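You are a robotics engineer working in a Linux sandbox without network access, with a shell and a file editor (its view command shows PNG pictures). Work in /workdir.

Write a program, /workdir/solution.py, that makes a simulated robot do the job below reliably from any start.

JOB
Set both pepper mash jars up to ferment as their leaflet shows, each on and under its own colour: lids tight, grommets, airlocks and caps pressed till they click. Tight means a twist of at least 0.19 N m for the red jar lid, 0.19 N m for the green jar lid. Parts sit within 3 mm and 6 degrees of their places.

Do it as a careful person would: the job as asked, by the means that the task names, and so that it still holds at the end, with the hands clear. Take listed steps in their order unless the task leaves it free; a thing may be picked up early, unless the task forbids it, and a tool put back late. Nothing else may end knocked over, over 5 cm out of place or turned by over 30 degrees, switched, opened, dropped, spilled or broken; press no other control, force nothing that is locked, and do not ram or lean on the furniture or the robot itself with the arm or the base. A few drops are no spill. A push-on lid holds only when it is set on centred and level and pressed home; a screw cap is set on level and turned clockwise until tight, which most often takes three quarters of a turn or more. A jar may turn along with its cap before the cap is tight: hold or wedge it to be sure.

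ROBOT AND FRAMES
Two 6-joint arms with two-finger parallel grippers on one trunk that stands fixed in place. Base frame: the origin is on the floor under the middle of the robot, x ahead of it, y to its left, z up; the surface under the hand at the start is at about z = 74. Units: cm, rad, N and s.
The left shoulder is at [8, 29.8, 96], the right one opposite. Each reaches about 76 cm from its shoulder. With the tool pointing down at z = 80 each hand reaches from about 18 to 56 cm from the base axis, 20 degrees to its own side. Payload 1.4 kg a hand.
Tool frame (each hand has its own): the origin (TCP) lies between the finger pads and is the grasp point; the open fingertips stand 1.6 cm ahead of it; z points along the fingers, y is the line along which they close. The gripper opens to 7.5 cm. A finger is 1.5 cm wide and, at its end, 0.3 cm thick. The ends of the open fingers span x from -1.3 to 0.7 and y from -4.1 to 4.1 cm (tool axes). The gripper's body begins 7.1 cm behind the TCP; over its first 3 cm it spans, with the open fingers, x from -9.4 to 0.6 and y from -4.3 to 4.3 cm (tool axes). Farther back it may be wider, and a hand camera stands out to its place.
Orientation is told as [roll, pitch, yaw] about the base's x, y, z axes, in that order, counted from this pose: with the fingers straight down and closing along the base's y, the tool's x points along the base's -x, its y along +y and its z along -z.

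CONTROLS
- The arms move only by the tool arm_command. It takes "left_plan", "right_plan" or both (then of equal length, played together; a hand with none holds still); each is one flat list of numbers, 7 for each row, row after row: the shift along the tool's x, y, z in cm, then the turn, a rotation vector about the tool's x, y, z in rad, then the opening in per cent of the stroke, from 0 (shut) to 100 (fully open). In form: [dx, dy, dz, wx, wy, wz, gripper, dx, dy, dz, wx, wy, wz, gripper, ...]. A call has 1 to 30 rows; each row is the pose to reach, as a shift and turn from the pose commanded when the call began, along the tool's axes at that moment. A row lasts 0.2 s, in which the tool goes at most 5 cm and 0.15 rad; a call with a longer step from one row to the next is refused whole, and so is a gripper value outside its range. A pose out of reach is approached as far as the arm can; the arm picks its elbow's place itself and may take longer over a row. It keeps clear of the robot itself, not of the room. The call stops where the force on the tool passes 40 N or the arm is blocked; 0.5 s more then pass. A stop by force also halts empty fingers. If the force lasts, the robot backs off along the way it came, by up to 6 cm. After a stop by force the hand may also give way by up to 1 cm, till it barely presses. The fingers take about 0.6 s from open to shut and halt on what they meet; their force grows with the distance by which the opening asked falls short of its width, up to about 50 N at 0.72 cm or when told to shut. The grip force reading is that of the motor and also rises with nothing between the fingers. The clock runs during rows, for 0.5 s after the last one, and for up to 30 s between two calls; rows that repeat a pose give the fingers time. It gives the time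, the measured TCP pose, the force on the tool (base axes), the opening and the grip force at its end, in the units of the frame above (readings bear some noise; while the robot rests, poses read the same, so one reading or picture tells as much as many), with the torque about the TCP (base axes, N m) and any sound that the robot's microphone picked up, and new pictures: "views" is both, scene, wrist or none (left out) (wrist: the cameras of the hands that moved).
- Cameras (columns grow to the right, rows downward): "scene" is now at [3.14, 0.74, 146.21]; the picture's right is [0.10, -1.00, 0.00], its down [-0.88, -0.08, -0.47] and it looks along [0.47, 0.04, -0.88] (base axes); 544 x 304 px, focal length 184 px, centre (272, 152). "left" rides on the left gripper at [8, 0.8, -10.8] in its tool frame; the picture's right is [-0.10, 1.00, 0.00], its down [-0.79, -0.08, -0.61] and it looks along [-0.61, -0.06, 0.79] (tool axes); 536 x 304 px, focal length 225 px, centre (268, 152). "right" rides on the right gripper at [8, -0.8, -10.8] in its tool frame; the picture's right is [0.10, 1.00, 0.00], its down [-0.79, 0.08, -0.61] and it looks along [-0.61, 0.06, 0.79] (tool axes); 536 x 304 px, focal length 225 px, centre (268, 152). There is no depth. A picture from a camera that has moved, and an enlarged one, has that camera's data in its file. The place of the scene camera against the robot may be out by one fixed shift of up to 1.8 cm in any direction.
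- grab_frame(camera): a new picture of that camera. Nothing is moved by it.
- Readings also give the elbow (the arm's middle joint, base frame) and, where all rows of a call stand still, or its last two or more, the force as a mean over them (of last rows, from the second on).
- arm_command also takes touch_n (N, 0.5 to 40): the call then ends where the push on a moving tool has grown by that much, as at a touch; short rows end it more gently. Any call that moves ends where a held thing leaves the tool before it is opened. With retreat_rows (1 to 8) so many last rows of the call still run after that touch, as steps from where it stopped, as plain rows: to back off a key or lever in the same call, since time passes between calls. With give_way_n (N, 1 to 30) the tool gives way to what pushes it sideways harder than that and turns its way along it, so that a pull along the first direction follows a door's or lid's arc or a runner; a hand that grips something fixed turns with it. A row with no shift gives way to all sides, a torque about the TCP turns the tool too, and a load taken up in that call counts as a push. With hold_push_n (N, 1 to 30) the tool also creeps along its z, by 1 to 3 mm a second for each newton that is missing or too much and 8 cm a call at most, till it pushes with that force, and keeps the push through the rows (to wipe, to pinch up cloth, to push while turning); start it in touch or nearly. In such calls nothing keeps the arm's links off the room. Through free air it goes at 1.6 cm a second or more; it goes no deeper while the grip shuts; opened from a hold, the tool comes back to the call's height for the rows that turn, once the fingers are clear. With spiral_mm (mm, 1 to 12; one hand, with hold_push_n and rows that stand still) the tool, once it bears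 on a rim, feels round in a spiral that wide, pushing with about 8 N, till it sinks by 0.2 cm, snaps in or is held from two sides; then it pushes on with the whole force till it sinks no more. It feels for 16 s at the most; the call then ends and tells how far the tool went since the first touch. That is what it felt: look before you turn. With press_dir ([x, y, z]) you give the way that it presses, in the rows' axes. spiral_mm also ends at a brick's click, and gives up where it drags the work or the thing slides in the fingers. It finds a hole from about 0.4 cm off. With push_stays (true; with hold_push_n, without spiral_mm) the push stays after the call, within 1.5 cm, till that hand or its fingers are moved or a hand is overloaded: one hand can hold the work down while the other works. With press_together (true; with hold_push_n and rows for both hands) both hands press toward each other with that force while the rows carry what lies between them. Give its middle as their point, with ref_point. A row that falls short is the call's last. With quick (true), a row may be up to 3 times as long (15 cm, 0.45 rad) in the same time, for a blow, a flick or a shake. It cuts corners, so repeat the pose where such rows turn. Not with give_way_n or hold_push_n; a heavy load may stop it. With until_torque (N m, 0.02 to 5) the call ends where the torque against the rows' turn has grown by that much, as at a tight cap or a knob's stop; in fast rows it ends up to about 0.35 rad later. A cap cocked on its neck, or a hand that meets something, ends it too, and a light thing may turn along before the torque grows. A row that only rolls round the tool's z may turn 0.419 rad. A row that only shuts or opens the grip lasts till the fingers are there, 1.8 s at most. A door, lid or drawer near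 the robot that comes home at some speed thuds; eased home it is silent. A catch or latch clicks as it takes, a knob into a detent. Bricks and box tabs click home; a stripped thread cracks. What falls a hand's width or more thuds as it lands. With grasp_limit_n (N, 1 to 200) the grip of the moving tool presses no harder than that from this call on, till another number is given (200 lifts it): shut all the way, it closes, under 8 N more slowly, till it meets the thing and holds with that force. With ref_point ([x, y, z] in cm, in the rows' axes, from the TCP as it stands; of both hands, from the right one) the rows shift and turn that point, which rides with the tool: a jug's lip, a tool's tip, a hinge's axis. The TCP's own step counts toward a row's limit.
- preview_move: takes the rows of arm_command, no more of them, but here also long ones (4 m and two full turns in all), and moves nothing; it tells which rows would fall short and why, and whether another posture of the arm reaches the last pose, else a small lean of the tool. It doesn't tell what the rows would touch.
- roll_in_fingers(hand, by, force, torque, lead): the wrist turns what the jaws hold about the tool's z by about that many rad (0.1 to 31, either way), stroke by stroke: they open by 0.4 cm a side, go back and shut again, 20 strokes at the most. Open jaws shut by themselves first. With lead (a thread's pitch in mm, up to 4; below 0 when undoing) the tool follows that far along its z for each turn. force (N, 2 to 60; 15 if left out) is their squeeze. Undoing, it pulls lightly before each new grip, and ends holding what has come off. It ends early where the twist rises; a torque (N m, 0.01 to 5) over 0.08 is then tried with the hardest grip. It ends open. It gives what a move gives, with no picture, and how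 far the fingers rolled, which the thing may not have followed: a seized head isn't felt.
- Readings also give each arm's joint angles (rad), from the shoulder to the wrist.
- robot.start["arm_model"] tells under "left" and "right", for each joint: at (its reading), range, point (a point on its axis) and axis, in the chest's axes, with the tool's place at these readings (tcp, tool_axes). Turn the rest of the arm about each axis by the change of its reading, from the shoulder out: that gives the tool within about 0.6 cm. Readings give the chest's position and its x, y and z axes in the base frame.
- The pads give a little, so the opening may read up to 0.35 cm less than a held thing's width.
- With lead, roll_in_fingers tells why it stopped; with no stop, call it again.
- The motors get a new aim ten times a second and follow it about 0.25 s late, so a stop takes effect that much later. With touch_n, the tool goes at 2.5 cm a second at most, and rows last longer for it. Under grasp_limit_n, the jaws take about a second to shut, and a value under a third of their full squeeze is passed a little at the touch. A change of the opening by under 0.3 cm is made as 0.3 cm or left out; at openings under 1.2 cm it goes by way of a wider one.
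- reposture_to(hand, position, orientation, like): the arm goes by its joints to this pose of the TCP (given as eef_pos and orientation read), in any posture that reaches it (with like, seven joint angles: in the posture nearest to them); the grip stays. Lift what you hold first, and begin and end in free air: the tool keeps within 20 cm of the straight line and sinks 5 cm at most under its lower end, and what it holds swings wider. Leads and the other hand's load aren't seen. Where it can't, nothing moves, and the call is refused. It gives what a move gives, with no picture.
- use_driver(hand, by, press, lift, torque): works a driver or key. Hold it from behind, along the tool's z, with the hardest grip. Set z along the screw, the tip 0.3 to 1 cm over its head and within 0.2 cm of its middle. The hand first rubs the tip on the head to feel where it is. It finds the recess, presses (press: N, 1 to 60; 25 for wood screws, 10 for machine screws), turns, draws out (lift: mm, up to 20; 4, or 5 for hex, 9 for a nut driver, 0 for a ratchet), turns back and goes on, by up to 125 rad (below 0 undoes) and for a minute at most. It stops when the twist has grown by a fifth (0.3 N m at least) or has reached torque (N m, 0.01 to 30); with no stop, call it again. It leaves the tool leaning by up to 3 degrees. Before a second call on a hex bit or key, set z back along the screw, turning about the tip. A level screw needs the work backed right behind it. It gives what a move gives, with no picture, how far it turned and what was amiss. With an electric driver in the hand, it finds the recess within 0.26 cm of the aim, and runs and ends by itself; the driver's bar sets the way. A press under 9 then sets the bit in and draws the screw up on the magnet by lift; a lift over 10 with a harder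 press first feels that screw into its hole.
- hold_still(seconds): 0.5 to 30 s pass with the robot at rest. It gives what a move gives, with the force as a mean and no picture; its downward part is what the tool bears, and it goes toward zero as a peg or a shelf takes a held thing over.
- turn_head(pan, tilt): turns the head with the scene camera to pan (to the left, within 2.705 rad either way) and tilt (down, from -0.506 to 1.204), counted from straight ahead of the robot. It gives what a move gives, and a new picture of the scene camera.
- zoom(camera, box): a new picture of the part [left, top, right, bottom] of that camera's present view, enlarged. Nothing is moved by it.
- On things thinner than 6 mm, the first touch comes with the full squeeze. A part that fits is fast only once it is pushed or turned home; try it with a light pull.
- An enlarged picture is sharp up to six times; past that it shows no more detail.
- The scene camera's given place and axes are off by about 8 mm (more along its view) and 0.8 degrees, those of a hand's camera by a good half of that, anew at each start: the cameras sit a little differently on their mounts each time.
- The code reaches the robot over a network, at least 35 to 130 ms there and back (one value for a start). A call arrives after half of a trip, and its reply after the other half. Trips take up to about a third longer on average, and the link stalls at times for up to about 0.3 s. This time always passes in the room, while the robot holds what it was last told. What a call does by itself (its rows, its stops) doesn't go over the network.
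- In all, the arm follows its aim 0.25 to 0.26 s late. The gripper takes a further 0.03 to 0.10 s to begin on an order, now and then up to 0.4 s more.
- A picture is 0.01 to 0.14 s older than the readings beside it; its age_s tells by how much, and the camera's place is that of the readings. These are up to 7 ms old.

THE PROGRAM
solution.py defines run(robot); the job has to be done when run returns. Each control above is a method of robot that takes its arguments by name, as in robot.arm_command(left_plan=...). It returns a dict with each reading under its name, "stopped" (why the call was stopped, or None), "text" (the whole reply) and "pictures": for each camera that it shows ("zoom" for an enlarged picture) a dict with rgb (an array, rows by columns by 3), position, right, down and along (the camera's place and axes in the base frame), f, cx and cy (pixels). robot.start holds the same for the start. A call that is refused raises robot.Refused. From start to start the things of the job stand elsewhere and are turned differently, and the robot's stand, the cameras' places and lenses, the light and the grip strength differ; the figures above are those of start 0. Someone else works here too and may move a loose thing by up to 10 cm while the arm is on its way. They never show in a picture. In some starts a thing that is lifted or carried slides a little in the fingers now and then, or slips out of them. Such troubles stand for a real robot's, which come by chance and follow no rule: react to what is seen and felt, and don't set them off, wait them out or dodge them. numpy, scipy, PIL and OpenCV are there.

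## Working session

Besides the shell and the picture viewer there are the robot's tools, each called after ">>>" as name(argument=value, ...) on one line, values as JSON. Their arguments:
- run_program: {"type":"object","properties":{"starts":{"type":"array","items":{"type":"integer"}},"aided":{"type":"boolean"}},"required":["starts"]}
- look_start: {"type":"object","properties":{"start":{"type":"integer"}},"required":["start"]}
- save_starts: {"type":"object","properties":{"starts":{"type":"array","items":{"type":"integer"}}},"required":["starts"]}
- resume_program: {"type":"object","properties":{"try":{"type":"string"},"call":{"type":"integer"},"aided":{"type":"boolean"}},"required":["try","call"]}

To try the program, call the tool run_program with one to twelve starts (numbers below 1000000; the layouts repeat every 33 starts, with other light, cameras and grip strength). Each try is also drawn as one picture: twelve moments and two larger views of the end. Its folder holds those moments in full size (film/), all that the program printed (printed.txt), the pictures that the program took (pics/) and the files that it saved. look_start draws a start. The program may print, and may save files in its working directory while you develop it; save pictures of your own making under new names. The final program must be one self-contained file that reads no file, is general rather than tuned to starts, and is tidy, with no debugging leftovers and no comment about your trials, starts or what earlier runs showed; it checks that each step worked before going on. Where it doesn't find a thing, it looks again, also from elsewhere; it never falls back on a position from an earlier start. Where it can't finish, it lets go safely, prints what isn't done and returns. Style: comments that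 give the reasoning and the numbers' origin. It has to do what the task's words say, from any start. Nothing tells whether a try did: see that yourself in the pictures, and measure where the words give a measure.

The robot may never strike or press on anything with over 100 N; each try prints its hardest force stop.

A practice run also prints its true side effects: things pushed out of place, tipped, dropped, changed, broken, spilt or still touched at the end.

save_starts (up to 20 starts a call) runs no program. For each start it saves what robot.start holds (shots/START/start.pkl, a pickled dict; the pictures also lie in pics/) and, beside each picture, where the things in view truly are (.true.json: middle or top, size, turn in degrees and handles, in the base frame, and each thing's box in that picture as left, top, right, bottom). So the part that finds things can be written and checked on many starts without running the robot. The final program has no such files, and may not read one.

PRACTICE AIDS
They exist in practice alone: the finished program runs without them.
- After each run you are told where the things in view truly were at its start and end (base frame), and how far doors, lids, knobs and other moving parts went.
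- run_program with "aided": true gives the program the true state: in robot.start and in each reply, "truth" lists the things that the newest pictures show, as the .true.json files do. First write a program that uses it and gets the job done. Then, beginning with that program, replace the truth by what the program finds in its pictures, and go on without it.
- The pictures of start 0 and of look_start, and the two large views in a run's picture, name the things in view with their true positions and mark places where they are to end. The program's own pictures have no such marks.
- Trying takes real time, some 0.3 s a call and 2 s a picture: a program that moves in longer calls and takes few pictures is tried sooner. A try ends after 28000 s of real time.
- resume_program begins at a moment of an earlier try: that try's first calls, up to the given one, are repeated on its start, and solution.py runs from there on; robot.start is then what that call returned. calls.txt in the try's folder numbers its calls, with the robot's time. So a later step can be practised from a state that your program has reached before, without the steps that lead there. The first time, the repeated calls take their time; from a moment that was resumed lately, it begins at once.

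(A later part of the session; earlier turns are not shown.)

```bash
cd /workdir; cat src/k_fit.py src/l_run.py
```

```text
# ---------------------------------------------------------------------------
# Fitting a part
# ---------------------------------------------------------------------------

# The leaflet's steps: the part, what it goes on, and heights of its bottom over that thing's
# bottom, measured in pictures: where it first can touch, under which it surely has gone in,
# to which it is lowered, and where it is home.
STEPS = [("jar", "stand", 3.15, 2.65, 1.1, 1.2), ("weight", "jar", 9.15, 8.65, 6.1, 5.9),
         ("lid", "jar", 9.15, 8.8, 8.6, 7.8), ("grommet", "lid", 1.73, 1.55, 1.25, 1.31),
         ("airlock", "grommet", 1.5, 0.9, -0.2, -0.15), ("bell", "airlock", 6.7, 6.2, 5.2, 3.1),
         ("cap", "airlock", 6.7, 6.35, 5.9, 5.85)]
# For parts that are sunk into a mouth: how far from its axis the outline of the opened fingers
# may be, and how far over its rim the rest of them is to stay.
BORE = {"weight": (2.2, 0.0), "bell": (1.3, 0.7)}
PLAY = {"jar": 0.1, "weight": 0.5, "bell": 0.15}  # how far a part that is home can be off its seat's axis
# Where a part is tried in turn, in cm from where the pictures put its seat. A jar is also turned,
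# since pictures tell its turn to 2 degrees or so and its pocket allows no more.
PECKS = [(0, 0)] * 2 + [(r * np.cos(2.4 * i), r * np.sin(2.4 * i)) for i, r in enumerate(np.linspace(0.1, 0.3, 11))]
JAR_PECKS = [(0, 0)] * 4 + PECKS[:-4]
JAR_TURNS = np.radians([0, 3.5, -3.5, 0, 7, -7, 0, 2.5, -2.5, 0, 2.5, -2.5, 0])
LET_SINK = 0.45  # how far the fingers open in a mouth
ON_THREAD = 8.42  # the height of a lid that lies loose on its jar
SCREWING = Grip(5.56, 50, 0.7)  # 7 mm lower, the fingers would clamp the jar's shoulders along with the lid
FINGERTIPS = Grip(1.3, 0, 1.52)  # on a grommet or a cap; this far apart they stand beside the grommet's hole
PUSHES = (8, 17, 22, 27, 32)  # N; the fits click at 20 N at the most
# The twist is read from the motors. A lid that runs free reads 0.08 to 0.2 N m, mostly friction
# of the joints, so a reading that has grown by 0.3 N m is well over the 0.19 N m that are asked for.
FREE_TWIST, RISE, TIGHT = 0.14, 0.11, 0.3


class Seat:
    """The place of one part."""

    def __init__(self, colour, under, kind, mouth, inside, release, home):
        self.colour, self.under, self.kind = colour, under, kind
        self.mouth, self.inside, self.release, self.home = mouth, inside, release, home
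        self.centre = shift(POCKET_X * (1 if colour == "green" else -1), POCKET_Y) if kind == "jar" else np.eye(4)
        self.part, self.failures, self.tightenings = None, 0, 0
        self.fast = self.done = False  # fast: the part has clicked in or is on its thread

    @property
    def host(self):
        return self.under.part if isinstance(self.under, Seat) else self.under

    def at(self, height):
        return self.host.pose @ self.centre @ frame(p=np.multiply.outer(height, UP))

    def miss(self):
        """The part's distance from the seat's axis, its height in the host, and its tilt in degrees."""
        pose = inverse(self.at(0)) @ self.part.pose
        return np.hypot(*pose[:2, 3]), pose[2, 3], np.degrees(np.arccos(min(pose[2, 2], 1.0)))

    def has_taken(self):
        """Whether the part is far enough in to be left there."""
        off, height, tilt = self.miss()
        return self.fast or (off < 0.35 + PLAY.get(self.kind, 0) and height < self.inside + 0.15 and tilt < 12)

    def is_home(self):
        """A part that is down in its seat is upright and centred by it, so its height tells most.

        A lid's height shows to 0.4 mm, and its thread has 4 mm a turn. One that is higher has only
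        been jammed by the fingers, unless it proves tight in grip after grip.
        """
        off, height, tilt = self.miss()
        return -0.6 < height - self.home < (0.08 * self.tightenings if self.kind == "lid" else 0.6) and off < 0.7 and tilt < 10

    def settle(self, height, doubt=0.02):
        """A part that is in stands upright on the seat's axis, more exactly than a picture can tell."""
        own, play = inverse(self.at(0)) @ self.part.pose, PLAY.get(self.kind, 0.01)
        yaw = np.arctan2(own[1, 0], own[0, 0])
        if self.kind == "jar":  # square to its pocket
            yaw, own[:2, 3] = yaw - wrap(yaw, np.pi / 2), 0.6 * own[:2, 3]
        own = frame(turn(2, yaw), np.r_[np.clip(own[:2, 3], -play, play), height])
        self.part.put(self.host, self.at(0) @ own, spread(0.6 * min(play, 0.15), doubt, 0.05, 1.0))


class Fitting:
    """One hand at work at a seat."""

    def __init__(self, bench, seat):
        self.bench, self.seat, self.stack = bench, seat, bench.stack(seat.host)
        self.hand = self.hold = None  # the tool's pose in the part's frame
        self.spin = self.stroke = 0.0
        self.jar = seat
        while self.jar.kind != "jar":
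            self.jar = self.jar.under

    def tool(self, height, turned=0.0):
        """The tool's pose with the part at that height, and turned clockwise by so much."""
        return spun(self.seat.at(height), self.spin - turned) @ self.hold

    @property
    def bottom(self):
        return inverse(self.hold)[:3, 3]

    @property
    def height(self):
        return carry(inverse(self.seat.at(0)) @ self.hand.pose, self.bottom)[2]

    def look(self, wide=False):
        part = self.seat.part
        met = see(self.bench, self.hand, part, self.seat.host, wide=wide)
        if self.hand.held:
            self.hold = inverse(part.local)
        return met

    def shaken(self):
        """After a touch, the part may have slid in the fingers, the jar in its pocket and the stand on the table."""
        self.bench.belief.loosen(self.stack[0], spread(0.04, 0, 0, 0.3))
        if self.hand.held:
            self.bench.belief.loosen(self.seat.part, SLIDE / 2)
        if self.jar.done:
            self.jar.settle(self.jar.home)

    def choose_spin(self, opening):
        seat = self.seat
        spins = np.arange(4) * np.pi / 2 if seat.kind == "jar" else SPINS
        score = np.minimum(*[ease(self.bench, self.hand, spun(seat.at(height), spins) @ self.hold, opening, self.stack + [seat.part])
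                             for height in (seat.release, seat.mouth + 1.5)])
        if seat.kind == "lid":  # as long a stroke as the arm makes with ease
            strokes = np.minimum.accumulate([np.roll(score, steps) for steps in range(19)])
            steps = max(np.count_nonzero(strokes.max(1) > 0.45) - 1, 4)
            score, self.stroke = strokes[steps], steps * SPINS[1]
        if score.max() <= 0:
            raise Trouble(f"the hand can't get at the place of the {seat.part.name}")
        self.spin = spins[np.argmax(score)]

    def lowest(self):
        """How low the part can be taken. The fingers must keep off the rim of a mouth, also as they open."""
        seat = self.seat
        if seat.kind not in BORE:
            return seat.release
        slices = finger_points(self.hand.grasp.width + LET_SINK)
        fingers = carry(self.hold, np.linspace(slices[:, :-1], slices[:, 1:], 8).reshape(-1, 3))
        radius, over = BORE[seat.kind]
        return max(seat.release, seat.mouth + over - fingers[np.hypot(*fingers[:, :2].T) > radius, 2].min())

    def take_aim(self, height, over, aside=(0, 0), within=0.05):
        """Hovers over the height till a picture shows that nothing is left to correct."""
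        for _ in range(3):
            self.look()
            if not self.hand.take_aim(shift(*aside) @ self.tool(height), self.bottom, over, within):
                break

    def bring(self):
        """Fetches the part and holds it over its seat."""
        bench, seat = self.bench, self.seat
        hand = self.hand = fetch(bench, seat)
        for either in bench.hands:
            either.sounds = ""
        seat.part, self.hold = hand.held, inverse(hand.held.local)
        self.choose_spin(hand.grasp.opening)
        bench.travel(hand, self.tool(seat.mouth + 1.6))
        self.shaken()
        bench.belief.loosen(seat.part, SLIDE)
        self.look(wide=True)

    def lower(self):
        """Lowers the part into the mouth. If it stays on the rim, it is lifted and aimed anew."""
        hand, seat = self.hand, self.seat
        for aside, self.spin in zip(JAR_PECKS if seat.kind == "jar" else PECKS, self.spin + JAR_TURNS * (seat.kind == "jar")):
            hand.glide(self.tool(seat.mouth + 0.6), speed=3)
            self.take_aim(seat.mouth, 0.6, aside, 0.05 if seat.kind in ("grommet", "jar") else 0.07)
            hand.sink(self.bottom, seat.at(max(seat.inside - 0.4, seat.release))[2, 3], within=0.12)
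            if seat.kind == "airlock":  # its stem is a tight fit all the way
                self.push(PUSHES[0])
            if self.height < seat.inside:
                break
            self.shaken()
        else:
            if seat.kind != "grommet":  # which finds its hole from this near once it is free
                raise Trouble(f"the {seat.part.name} doesn't go in")
        hand.load = 0.0
        if seat.kind == "weight":  # with 6 mm of play only the aim centres it, and a fall of over 5 mm bounces it aside
            self.centre(self.lowest())
        elif self.height > self.lowest() + 0.2 and seat.kind != "airlock":
            hand.glide(self.tool(self.lowest()), speed=1.5)

    def centre(self, goal):
        """Holds the part on the seat's axis, no higher than the goal."""
        hand, seat = self.hand, self.seat
        for attempt in range(12):
            if attempt % 4:
                hand.trim(self.bottom, seat.at(goal)[:3, 3])
            else:
                hand.glide(self.tool(goal + 0.15), speed=1.5)
            self.look()
            off, height, _ = seat.miss()
            if off < 0.06 + 0.01 * attempt and height < goal + 0.12 + 0.02 * attempt:
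                return
            if attempt % 4 == 3:  # it may be rubbing on the glass, so it comes down anew
                hand.glide(self.tool(height + 0.7), speed=1.5)
        hand.glide(self.tool(seat.mouth + 0.6), speed=1.5)
        raise Trouble(f"the {seat.part.name} doesn't come to the middle")

    def set_on(self):
        """Lets the lid slip over the neck from just above the rim; it centres itself from 2 mm off.

        A held lid drags the jar to and fro in its pocket, which may shake the weight out of the
        middle. So it is led all the way down only if the step has failed twice.
        """
        hand, seat, belief = self.hand, self.seat, self.bench.belief
        if seat.failures < 2:
            self.centre(seat.mouth + 0.5)
        else:
            self.lower()
        let_go(hand, seat.host, np.zeros(6), by=2)
        seat.settle(ON_THREAD, doubt=0.3)
        belief.loosen(seat.part, spread(0.1, 0, 3, 0))
        self.shaken()
        met = self.bench.look(hand, seat.part, seat.host)
        level = met.get(seat.part, 1.0) > 0.5 and abs(seat.miss()[1] - ON_THREAD) < 0.4
        seat.settle(ON_THREAD, doubt=0.1)
        if not level:
            self.take_hold()
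            hand.glide(self.tool(seat.mouth + 1.6), speed=2)
            self.shaken()
            belief.loosen(seat.part, 2 * SLIDE)
            raise Trouble(f"the {seat.part.name} lies cocked on the jar")
        withdraw(hand)

    def return_to(self, grip, opening):
        """Brings empty fingers to where they hold or press the part in the seat."""
        bench, seat = self.bench, self.seat
        score = np.array([seat_ease(bench, hand, grip, seat) * (1 + 0.5 * (hand is self.hand)) for hand in bench.hands])
        side, lean, _ = np.unravel_index(np.argmax(score), score.shape)
        hand = self.hand = bench.hands[side]
        self.hold, hand.opening = grip.holds[lean], opening
        self.choose_spin(opening)
        bench.make_way(hand)
        bench.travel(hand, self.tool(seat.miss()[1] + 1.1))
        self.look(wide=True)
        height = seat.miss()[1]
        hand.take_aim(self.tool(height), self.bottom, 0.8, within=0.08)
        hand.sink(self.bottom, seat.at(height)[2, 3], within=0.15)

    def take_hold(self, turned=0.0):
        """Shuts the fingers on the part in the seat, after turning back by so much.

        The part is round, so its own turn can be set at will.
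        """
        hand, seat, part, height = self.hand, self.seat, self.seat.part, self.seat.miss()[1]
        if turned:
            hand.follow(hand.reach(self.tool(height, np.linspace(turned, 0, int(turned / 0.13) + 2)))[0])
            hand.jog(np.zeros(6))  # else the joints slip on by 4 mm as the fingers shut
        hand.sink(self.bottom, seat.at(height)[2, 3], within=0.15)
        part.pose = spun(frame(seat.at(0)[:3, :3], part.pose[:3, 3]), self.spin)
        close_on(hand, part, STANDING[part.kind][0])
        self.hold = inverse(part.local)

    def push(self, force):
        """Presses down and lets up in one call, since a call that ends pressed counts as blocked."""
        share = np.array([0.2, 0.4, 0.6, 0.8, 1, 1, 1, 1, 0.75, 0.5, 0.25, 0])
        start = self.height
        heights = start + (min(start, self.seat.home) - 0.15 - start) * np.maximum.accumulate(share)
        try:
            self.hand.follow(self.hand.reach(self.tool(heights))[0], push=force * share, at=self.bottom)
        except Overload:
            pass  # the arm has given all that it can in this posture
        self.shaken()

    def press_home(self):
        for force in PUSHES:
            self.push(force)
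            self.seat.fast |= any("snap" in hand.sounds for hand in self.bench.hands)
            if self.seat.fast:
                return
        raise Trouble(f"the {self.seat.part.name} hasn't clicked")

    def twist(self):
        hand = self.hand
        return (hand.moment + np.cross(hand.pose[:3, 3] - self.seat.part.middle, hand.force) / 100)[2]

    def screw(self):
        """Turns the lid in small steps till it is tight. The pocket holds the square jar,
        and a push of 8 N keeps the lid on its thread and the stand on the table."""
        self.return_to(SCREWING, SCREWING.opening)
        hand, hold = self.hand, self.hold
        self.take_hold()
        turned, free = 0.0, [FREE_TWIST] * 3
        strained = 0.01 * self.seat.tightenings  # how far it has turned against a twist; the steps are then small
        self.seat.fast = True
        hand.follow(np.tile(hand.angles, (4, 1)), push=np.array([1.5, 3, 4.5, 6]), at=self.bottom)  # a jolt would shift the weight
        while len(free) < 130:  # three turns
            if turned > self.stroke - 0.03:
                self.release()
                self.look()
                self.hold = hold
                self.take_hold(turned)
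                turned = 0.0
            step = min(0.05 if strained else 0.14, self.stroke - turned)
            hand.follow(hand.reach(self.tool(self.height, turned + step * np.array([0.5, 1.0])))[0], push=8, at=self.bottom)
            turned += step
            rise = self.twist() - np.median(free)
            if rise < RISE:
                free.append(self.twist())
            strained = strained + step if rise > RISE or (strained and turned < 0.2) else 0.0
            # If the twist stays up without growing, the stand has begun to slide round.
            if rise > TIGHT or (strained > 0.5 and rise > 0.2):
                self.seat.tightenings += 1
                return
            if strained > 0.8:
                break
        raise Trouble(f"the {self.seat.part.name} doesn't get tight")

    def release(self):
        hand, seat = self.hand, self.seat
        if seat.kind == "lid":
            hand.follow(np.tile(hand.angles, (4, 1)), push=np.array([6, 4, 2, 0]), at=self.bottom)
            for squeeze in (12, 3):  # the jar hangs a little askew in the grip, and is not to drop back with a jolt
                hand.grip(0, squeeze)
            let_go(hand, seat.host, np.zeros(6), by=2)
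            seat.settle(seat.miss()[1], doubt=0.15)
            self.bench.belief.loosen(self.stack[0], spread(0.1, 0, 0, 1))
        elif seat.kind in BORE:  # the part sinks home by itself
            let_go(hand, seat.host, np.zeros(6), by=LET_SINK)
            seat.settle(seat.home, doubt=0.2)
            hand.glide(shift(z=2.5) @ hand.pose, speed=2.5)
        else:
            let_go(hand, seat.host, spread(0.08, 0.15, 2, 1))
        self.shaken()

    def check(self):
        seat = self.seat
        if self.hand:
            withdraw(self.hand)
            self.look()
        else:
            inspect(self.bench, seat.part)
        if not seat.is_home():
            raise Trouble(f"the {seat.part.name} doesn't sit right")
        seat.settle(seat.miss()[1] if seat.kind in ("lid", "cap") else seat.home, doubt=0.04)
        seat.done = True


def fit_part(bench, seat):
    """Does one step of the leaflet for one jar, or finishes it after a try that broke off."""
    work, kind = Fitting(bench, seat), seat.kind
    if not (seat.part in bench.known and seat.has_taken()) or (kind in PLAY and not seat.is_home()):
        work.bring()
        if kind == "lid":
            work.set_on()
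        else:
            work.lower()
    elif kind == "airlock":
        work.return_to(STANDING[kind][0], STANDING[kind][0].opening)
        work.take_hold()
    if kind == "lid":
        work.screw()
    elif kind == "airlock":
        work.press_home()
    if work.hand:
        work.release()
    if kind in ("grommet", "cap"):
        if work.hand:
            withdraw(work.hand)
        work.return_to(FINGERTIPS, FINGERTIPS.width)
        work.press_home()
    work.check()


# ---------------------------------------------------------------------------
# The job
# ---------------------------------------------------------------------------

TRIES = 6  # for each step


def free_hands(bench, seat):
    """After a step has broken off: leaves a held part in its seat or on the table, and backs away."""
    for hand in bench.hands:
        part = hand.held
        if part:
            hand.grip(0, hand.grasp.squeeze)
            if hand.dropped or hand.gap < 0.4 * hand.grasp.width:
                let_go(hand, bench.table, np.zeros(6), by=2.5)
                bench.known.remove(part)
            elif part is seat.part and seat.has_taken():
                let_go(hand, seat.host, spread(0.1, 0.2, 2, 1))
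            else:
                withdraw(hand)
                put_down(bench, hand, free_spots(bench, part))
        if bench.clearance(hand, hand.angles[None], hand.gap)[0] < 1.0:
            withdraw(hand)


def start_afresh(bench, seat):
    """Gets the hands empty and clear and checks the table. Tells whether that has worked."""
    for _ in range(3):
        try:
            free_hands(bench, seat)
            bench.survey()
            return True
        except (Trouble, bench.robot.Refused) as trouble:
            print(f"While backing off: {trouble}")
    return False


def work_through(bench, seats):
    """Does the steps in their order. Where one fails for good, the other jar is still finished."""
    going = {"red", "green"}
    for seat in seats:
        while not seat.done and seat.colour in going:
            try:
                if bench.stand not in bench.known:
                    raise Trouble("the stand is not to be seen")
                if seat.failures < 2:
                    clear_the_way(bench)
                fit_part(bench, seat)
            except (Trouble, bench.robot.Refused) as trouble:
                print(f"{seat.colour} {seat.kind}: {trouble}")
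                seat.failures += 1
                if not start_afresh(bench, seat):
                    going.clear()
                if seat.failures == TRIES:
                    going.discard(seat.colour)
    start_afresh(bench, seats[-1])


def run(robot):
    try:
        bench = Bench(robot)
    except (Trouble, robot.Refused) as trouble:
        print(f"Nothing is done, since the first look at the table failed: {trouble}")
        return
    seats = {}
    for kind, host, *heights in STEPS:
        for colour in ("red", "green"):
            seats[kind, colour] = Seat(colour, seats.get((host, colour), bench.stand), kind, *heights)
    work_through(bench, list(seats.values()))
    for seat in seats.values():
        if not seat.done:
            print(f"Not done: the {seat.kind} of the {seat.colour} jar")
```

```bash
cd /workdir; cat tmp/devtools.py tmp/e9.py; cat runs/045_start27/printed.txt; cat runs/045_start29/printed.txt; ls runs/045_start29/pics | wc -l; ls shots | tr '\n' ' '
```

```text
import pickle,time,os
from PIL import Image,ImageDraw
np.set_printoptions(precision=2,suppress=True,linewidth=200)
KIND={'jar stand':'stand','airlock rack':'rack','jar lid':'lid','grommet':'grommet','airlock cap':'cap','airlock bell':'bell','glass weight':'weight','mash jar':'jar','airlock':'airlock','airlock leaflet':'leaflet'}
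def true_list(ts):
    out=[]
    for t in ts:
        n=t['name'];col=None
        for c in ('red','green','white'):
            if n.startswith(c+' '): n=n[len(c)+1:];col=c if c!='white' else None
        k=KIND[n];R=turn(2,np.radians(t['yaw']))
        if k=='leaflet':
            R=turn(2,np.radians(wrap(t['yaw']+90,180)));P=frame(R@turn(1,np.radians(30)),np.r_[t['centre'][:2],74]-R[:,0]*9.65)
        elif t['tilt']>45:
            R=R@turn(1,-np.pi/2);P=frame(R,np.array(t['centre'])-R@SHAPES[k].middle)
        else: P=frame(R,[t['centre'][0],t['centre'][1],t['foot_top_z'][0]])
        out.append((k,col,P))
    return out
def draw(view,things,scale=2,gam=0.6,others=None):
    im=Image.fromarray((255*(view.rgb/255.)**gam).astype(np.uint8)).resize((int(view.width*scale),int(view.height*scale)),Image.BICUBIC);d=ImageDraw.Draw(im)
    for t in things:
        l,_=visible_edges(view,t,things if others is None else others,6/view.scale(t))
        for u in (view.project(carry(t.pose,l))+0.5)*scale: d.ellipse([u[0]-1,u[1]-1,u[0]+.5,u[1]+.5],fill='yellow')
    for c in cv2.findContours(view.covered,cv2.RETR_LIST,cv2.CHAIN_APPROX_SIMPLE)[0]:
        if len(c)>2: d.polygon([tuple(u) for u in (c[:,0]+.5)*scale],outline='cyan')
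    return im
def TP(p,yaw=0,tilt=0): return tool_pose(p,np.radians(yaw),np.radians(tilt))
class Fake:
    def __init__(s,start): s.start=start
def fake_bench(start,T,extent=None):
    b=Bench.__new__(Bench);b.robot=Fake(start);b.belief=Belief();b.hands=[Hand(b.robot,b.belief,n) for n in SIDE];b.table=Node(b.belief,None,np.eye(4),np.zeros(6));b.random=np.random.default_rng(0)
    b.parts=b.known=[Thing(b.table,k,c,P,spread(.1,.02,.1,1)) for k,c,P in T];b.extent=extent;b.stand=[p for p in b.parts if p.kind=='stand'][0];b.furnish()
    for h in b.hands: h.read_angles=solve(parked(h),h.side)[0];h.aim=h.read=parked(h);h.nudge(np.zeros(12))
    return b
LOGF=[None]
def log(*a):
    if LOGF[0] is None: LOGF[0]=open('log.txt','w')
    print(*[round(float(x),2) if isinstance(x,(float,np.floating)) else x for x in a],file=LOGF[0],flush=True)
class Spy:
    """Wraps the robot: keeps the newest truth, logs unusual lines."""
    def __init__(s,robot):
        s.r=robot;s.Refused=robot.Refused;s.start=robot.start;s.last=robot.start;s.clock=0;s.calls=0;s.now=[];SPY[0]=s
        import sys,types
        m=sys.modules['dev']=types.ModuleType('dev');m.__dict__.update(globals())
        for v in globals().values():
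            if isinstance(v,type) and v.__module__==Spy.__init__.__globals__['__name__']: v.__module__='dev'
    def __reduce_ex__(s,p): return (Fake,(None,))
    def __getattr__(s,n):
        f=getattr(s.r,n)
        def g(**k):
            r=f(**k);s.calls+=1
            if 'clock' in r: s.last=r;s.clock=r['clock']
            if isinstance(r.get('truth'),list): s.now=r['truth']
            if r.get('heard'): log('   [%.0f] heard'%s.clock,r['heard'])
            if r.get('stopped'): log('   [%.0f] STOP'%s.clock,r['stopped'])
            return r
        return g
SPY=[None]
def truth_of(thing,now=None):
    c=[]
    for t in now or getattr(SPY[0],'now',[]):
        n=t['name'];col=None
        for x in ('red','green','white'):
            if n.startswith(x+' '): n=n[len(x)+1:];col=x if x!='white' else None
        if KIND[n]==thing.kind and col==thing.colour: c.append(t)
    return min(c,key=lambda t:np.linalg.norm(t['centre']-thing.middle)) if c else None
_fit=fit;NV=[0];ONCE=[0]
def fit(views,things,scenery,focus=None):
    if not SPY[0] or ONCE[0]>1: return _fit(views,things,scenery,focus)
    ONCE[0]*=2
    import gzip
    NV[0]+=1;os.makedirs('ov',exist_ok=True);sm=[v.__dict__.pop('smooth') for v in views]
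    with gzip.open('ov/%03d.pkl'%NV[0],'wb',1) as f: pickle.dump((views,things,scenery,getattr(SPY[0],'now',[])),f)
    for v,x in zip(views,sm): v.smooth=x
    m=_fit(views,things,scenery,focus)
    ims=[draw(v,[t for t in things if 'finger' not in t.kind or t.parent is v.camera.parent],1 if v.width>600 else 1.4,others=scenery) for v in [views[0]]+[v for v in views[1:2] if v.camera is not views[0].camera]]
    o=Image.new('RGB',(sum(i.width for i in ims),ims[0].height))
    for k,i in enumerate(ims): o.paste(i,(k*ims[0].width,0))
    o.save('ov/%03d.jpg'%NV[0],quality=85)
    return m
def load_fit(run,n):
    import gzip
    views,things,scenery,now=pickle.load(gzip.open(f'runs/{run}/ov/{n:03d}.pkl'))
    for v in views: v.smooth=cv2.GaussianBlur(v.rgb.astype(np.float32),(0,0),.8)
    for t in views[0].camera.belief.members:
        if isinstance(t,Thing):
            if t.kind in SHAPES and t.kind not in ('top','walls','plate'): t.shape=SHAPES[t.kind]
    return views,things,scenery,now
_send=Hand.send
def send(s,aims,**o):
    a0,r0=solve(s.aim,s.side)[0],s.read_angles
    try: return _send(s,aims,**o)
    finally:
        if SPY[0]:
            r=SPY[0].last
            with open('moves.pkl','ab') as f: pickle.dump(dict(t=SPY[0].clock,n=NV[0],side=s.side,a0=a0,r0=r0,aims=np.array(aims),read=s.read_angles,F=r[s.name+'_contact_force'],M=r[s.name+'_moment'],held=s.held and s.held.kind,gap=s.gap,who=[f.name for f in __import__('traceback').extract_stack()[-4:-1]]),f)
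Hand.send=send
def load_moves(run):
    f=open(f'runs/{run}/moves.pkl','rb');o=[]
    while f.peek(1): o.append(pickle.load(f))
    return o
def bench_from(run,n):
    views,things,scenery,now=load_fit(run,n);b=Bench.__new__(Bench);b.belief=views[0].camera.belief;M=b.belief.members;b.random=np.random.default_rng(0)
    b.hands=[m for m in M if isinstance(m,Hand)];T=[m for m in M if isinstance(m,Thing)];b.parts=[t for t in T if (t.kind,t.colour) in PARTS];b.known=[t for t in scenery if t in b.parts or t.kind=='leaflet']
    if not any(t.kind=='top' for t in T): b.table=b.parts[0].parent;b.views=views;b.now=now;b.stand=b.parts[0];b.known=[t for t in scenery];return b
    b.top,b.walls,b.plate=[[t for t in T if t.kind==k][-1] for k in ('top','walls','plate')];b.table=b.top.parent;b.extent=b.top.shape.boxes[0][:,:2];b.views=views;b.now=now;b.stand=[p for p in b.parts if p.kind=='stand'][0];b.to_come=[t for t in T if t.kind=='finished jar'][-2:]
    return b
def part_of(b,name): return [p for p in b.parts if p.name==name]
import traceback
def wrapm(cls,name,after):
    f=getattr(cls,name)
    def g(s,*a,**k):
        c=SPY[0].calls;r=f(s,*a,**k);after(s,r,SPY[0].calls-c,*a);return r
    setattr(cls,name,g)
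def rep(tag,w,m=None):
    seat,hand=w.seat,w.hand;part=seat.part
    d=(inverse(seat.at(0))@part.pose);e=part.middle-seat.at(0)[:3,3];tp,th=truth_of(part),truth_of(seat.host);s=''
    if tp and th and m is not None:
        o=carry(frame(turn(2,np.radians(th['yaw']))),seat.centre[:3,3]);s='| true %s z %.2f tilt %s/%s'%((np.array(tp['centre'])-th['centre']-o)[:2],tp['foot_top_z'][0]-th['foot_top_z'][0],tp['tilt'],th['tilt'])
        if part.kind=='lid': s+=' yaw %d %d'%(tp['yaw'],th['yaw'])
    log('  %s t%.0f est %s z %.2f tilt %.1f %s'%(tag,SPY[0].clock,e[:2],d[2,3] if not hand.held and m is not None else w.height,seat.miss()[2],s),'' if m is None else '#%d met %.2f %.2f'%(NV[0],m.get(part,-1),m.get(seat.host,-1)))
W=[None];TWIST=[0]
def lean_of(h): return np.degrees(np.arccos(-h[2,2]))
wrapm(Fitting,'__init__',lambda s,r,c,*a:(W.__setitem__(0,s),log('==',s.seat.colour,s.seat.kind,'t%.0f'%SPY[0].clock,'call',SPY[0].calls)))
wrapm(Fitting,'choose_spin',lambda s,r,c,*a:log('  at seat',s.hand.name,'lean %.0f'%lean_of(s.hold),'gap',s.hand.gap,'stroke %.0f'%np.degrees(s.stroke),'r %.0f'%np.linalg.norm(s.seat.at(0)[:2,3]-YAW_AXIS[:2]*[1,s.hand.side])))
wrapm(Fitting,'look',lambda s,r,c,*a:rep('look',s,r))
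wrapm(Hand,'sink',lambda s,r,c,*a:W[0] and W[0].hand is s and W[0].seat.part and rep('sunk(aim %d, %d) %s'%(AIM[0],c,r),W[0]))
AIM=[0];wrapm(Hand,'take_aim',lambda s,r,c,*a:AIM.__setitem__(0,c))
wrapm(Fitting,'push',lambda s,r,c,*a:log('    push',a[0],'z %.2f'%s.height))
TW=[];wrapm(Fitting,'twist',lambda s,r,c,*a:TW.append(r) if not TW or TW[-1]!=r else 0)
_rel=Fitting.release
def rel(s):
    if TW: log('    twist',' '.join('%d'%(100*x) for x in TW),'z %.2f'%s.height);TW.clear()
    if s.seat.kind=='weight':
        s.bench.robot.grab_frame(camera=s.hand.name);rep('before release',s,{})
    _rel(s)
Fitting.release=rel
_pick=pick_up
def pick_up(bench,hand,part,grip,hold):
    log('  pick',part.name,part.middle,hand.name,np.array(plan_move.last),'#%d'%NV[0])
    if part.kind=='jar' and TWIST[0]: hold=spun(np.eye(4),np.radians(TWIST[0]))@hold;TWIST[0]*=-1
    _pick(bench,hand,part,grip,hold)
    t=truth_of(part)
    if part.kind=='jar' and t: log('    jar yaw-hand lifted: est %.1f true %.1f'%(wrap(yaw_of(part.pose[:,0])-yaw_of(hand.pose[:,1]),90),wrap(t['yaw']-yaw_of(hand.pose[:,1]),90)))
    log('    picked gap',hand.gap,'hold err',offset_from(inverse(part.local),hold,PINCH)*[1,1,1,57,57,57],'t%.0f'%SPY[0].clock)
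_co=close_on
def yaw_of(R): return np.degrees(np.arctan2(R[1],R[0]))
def close_on(hand,part,grip):
    t=truth_of(part)
    if part.kind=='jar' and t: log('    jar yaw-hand: est %.1f true %.1f'%(wrap(yaw_of(part.pose[:,0])-yaw_of(hand.pose[:,1]),90),wrap(t['yaw']-yaw_of(hand.pose[:,1]),90)))
    _co(hand,part,grip)
_fs=follow_slide
def follow_slide(views,part):
    a=part.local;r=_fs(views,part)
    if r: log('    SLID #%d'%(NV[0]+1),offset_from(part.local,a,PINCH)*[1,1,1,57,57,57])
    return r
_see=see;LOOKS=[0];_look=Bench.look
def look_(s,*a,**k):
    LOOKS[0]+=1;ONCE[0]=1
    try: return _look(s,*a,**k)
    finally: ONCE[0]=0
Bench.look=look_
def see(bench,hand,*things,**k):
    n=LOOKS[0];m=_see(bench,hand,*things,**k)
    if LOOKS[0]>n+1: log('    second look #%d'%NV[0],[round(float(m.get(t,-1)),2) for t in things])
    return m
_fp=fit_part
def fit_part(b,seat):
    try: _fp(b,seat)
    except (Trouble,Overload) as e:
        log('TROUBLE',e,'#%d'%NV[0],'call',SPY[0].calls,[f.name for f in traceback.extract_tb(e.__traceback__) if f.name!='g'][2:]);raise
wrapm(Bench,'survey',lambda s,r,c,*a:log('survey #%d t%.0f missing'%(NV[0],SPY[0].clock),[p.name for p in s.parts if p not in s.known]))
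def tb(s,r,c,*a): log('bearings #%d'%NV[0],'table',s.table.pose[:2,3],'stand err',[(p.middle-truth_of(p)['centre'])[:2] for p in s.known if p.kind=='stand' and truth_of(p)],[np.degrees(h.error[:6]).round(1) for h in s.hands])
wrapm(Bench,'look_round',tb)
_run=run
def run(robot):
    try: _run(Spy(robot));log('END t%.0f'%SPY[0].clock)
    except Exception: log('CRASH',traceback.format_exc())
_sa=set_aside
def set_aside(bench,part):
    log('== aside',part.name,'t%.0f'%SPY[0].clock,'call',SPY[0].calls)
    try: _sa(bench,part)
    except (Trouble,Overload) as e: log('TROUBLE',e,'#%d'%NV[0]);raise
def shows(s,hand,jar):
    r=_sm(s,hand,jar)
    if not r: log('    NO MASH #%d'%NV[0],jar.middle,truth_of(jar) and truth_of(jar)['centre'])
    return r
_sm=Bench.shows_mash;Bench.shows_mash=shows
_dn=draw_nearer
def draw_nearer(bench,part):
    log('== draw',part.name,part.middle,truth_of(part),'call',SPY[0].calls,'#%d'%NV[0])
    _dn(bench,part)
    log('   drawn',part.middle,truth_of(part),'call',SPY[0].calls,'#%d'%NV[0],[h.angles for h in bench.hands])
_stay=Hand.stay
def stay(s):
    a=s.read[:3,3];_stay(s);log("    stay",[f.name for f in traceback.extract_stack()[-3:-1]],s.read[:3,3]-a)
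Hand.stay=stay
_so=Fitting.set_on
def so(s):
    _so(s);log('  set on')
Fitting.set_on=so
_lg=let_go
def let_go(hand,*a,**k):
    w=W[0]
    if w and hand.held is w.seat.part and hand.held.kind=='lid' and not w.seat.fast: hand.robot.grab_frame(camera=hand.name);rep('lid held',w,{})
    _lg(hand,*a,**k)
red airlock: no room for the left hand
red airlock: no room for the left hand
red airlock: no room for the left hand
red airlock: no room for the left hand
red airlock: no room for the left hand
red airlock: no room for the left hand
Not done: the airlock of the red jar
Not done: the bell of the red jar
Not done: the cap of the red jar
red jar: stopped in row 4 (left hand): the held thing left the tool; the commanded pose is now the measured one
green jar: no grip on the green jar reaches its place
red grommet: stopped in row 17 (left hand): the held thing left the tool; the commanded pose is now the measured one
red grommet: no grommet is to be seen
red grommet: no grommet is to be seen
red grommet: no grommet is to be seen
red grommet: no grommet is to be seen
red grommet: no grommet is to be seen
green airlock: no airlock is to be seen
green airlock: no airlock is to be seen
green airlock: no airlock is to be seen
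green airlock: no airlock is to be seen
green airlock: no airlock is to be seen
green airlock: no airlock is to be seen
Not done: the grommet of the red jar
Not done: the airlock of the red jar
Not done: the airlock of the green jar
Not done: the bell of the red jar
Not done: the bell of the green jar
Not done: the cap of the red jar
Not done: the cap of the green jar
1010
0 1 10 11 12 13 14 15 16 17 18 19 2 20 21 22 23 24 25 3 4 5 6 7 8 9 
```

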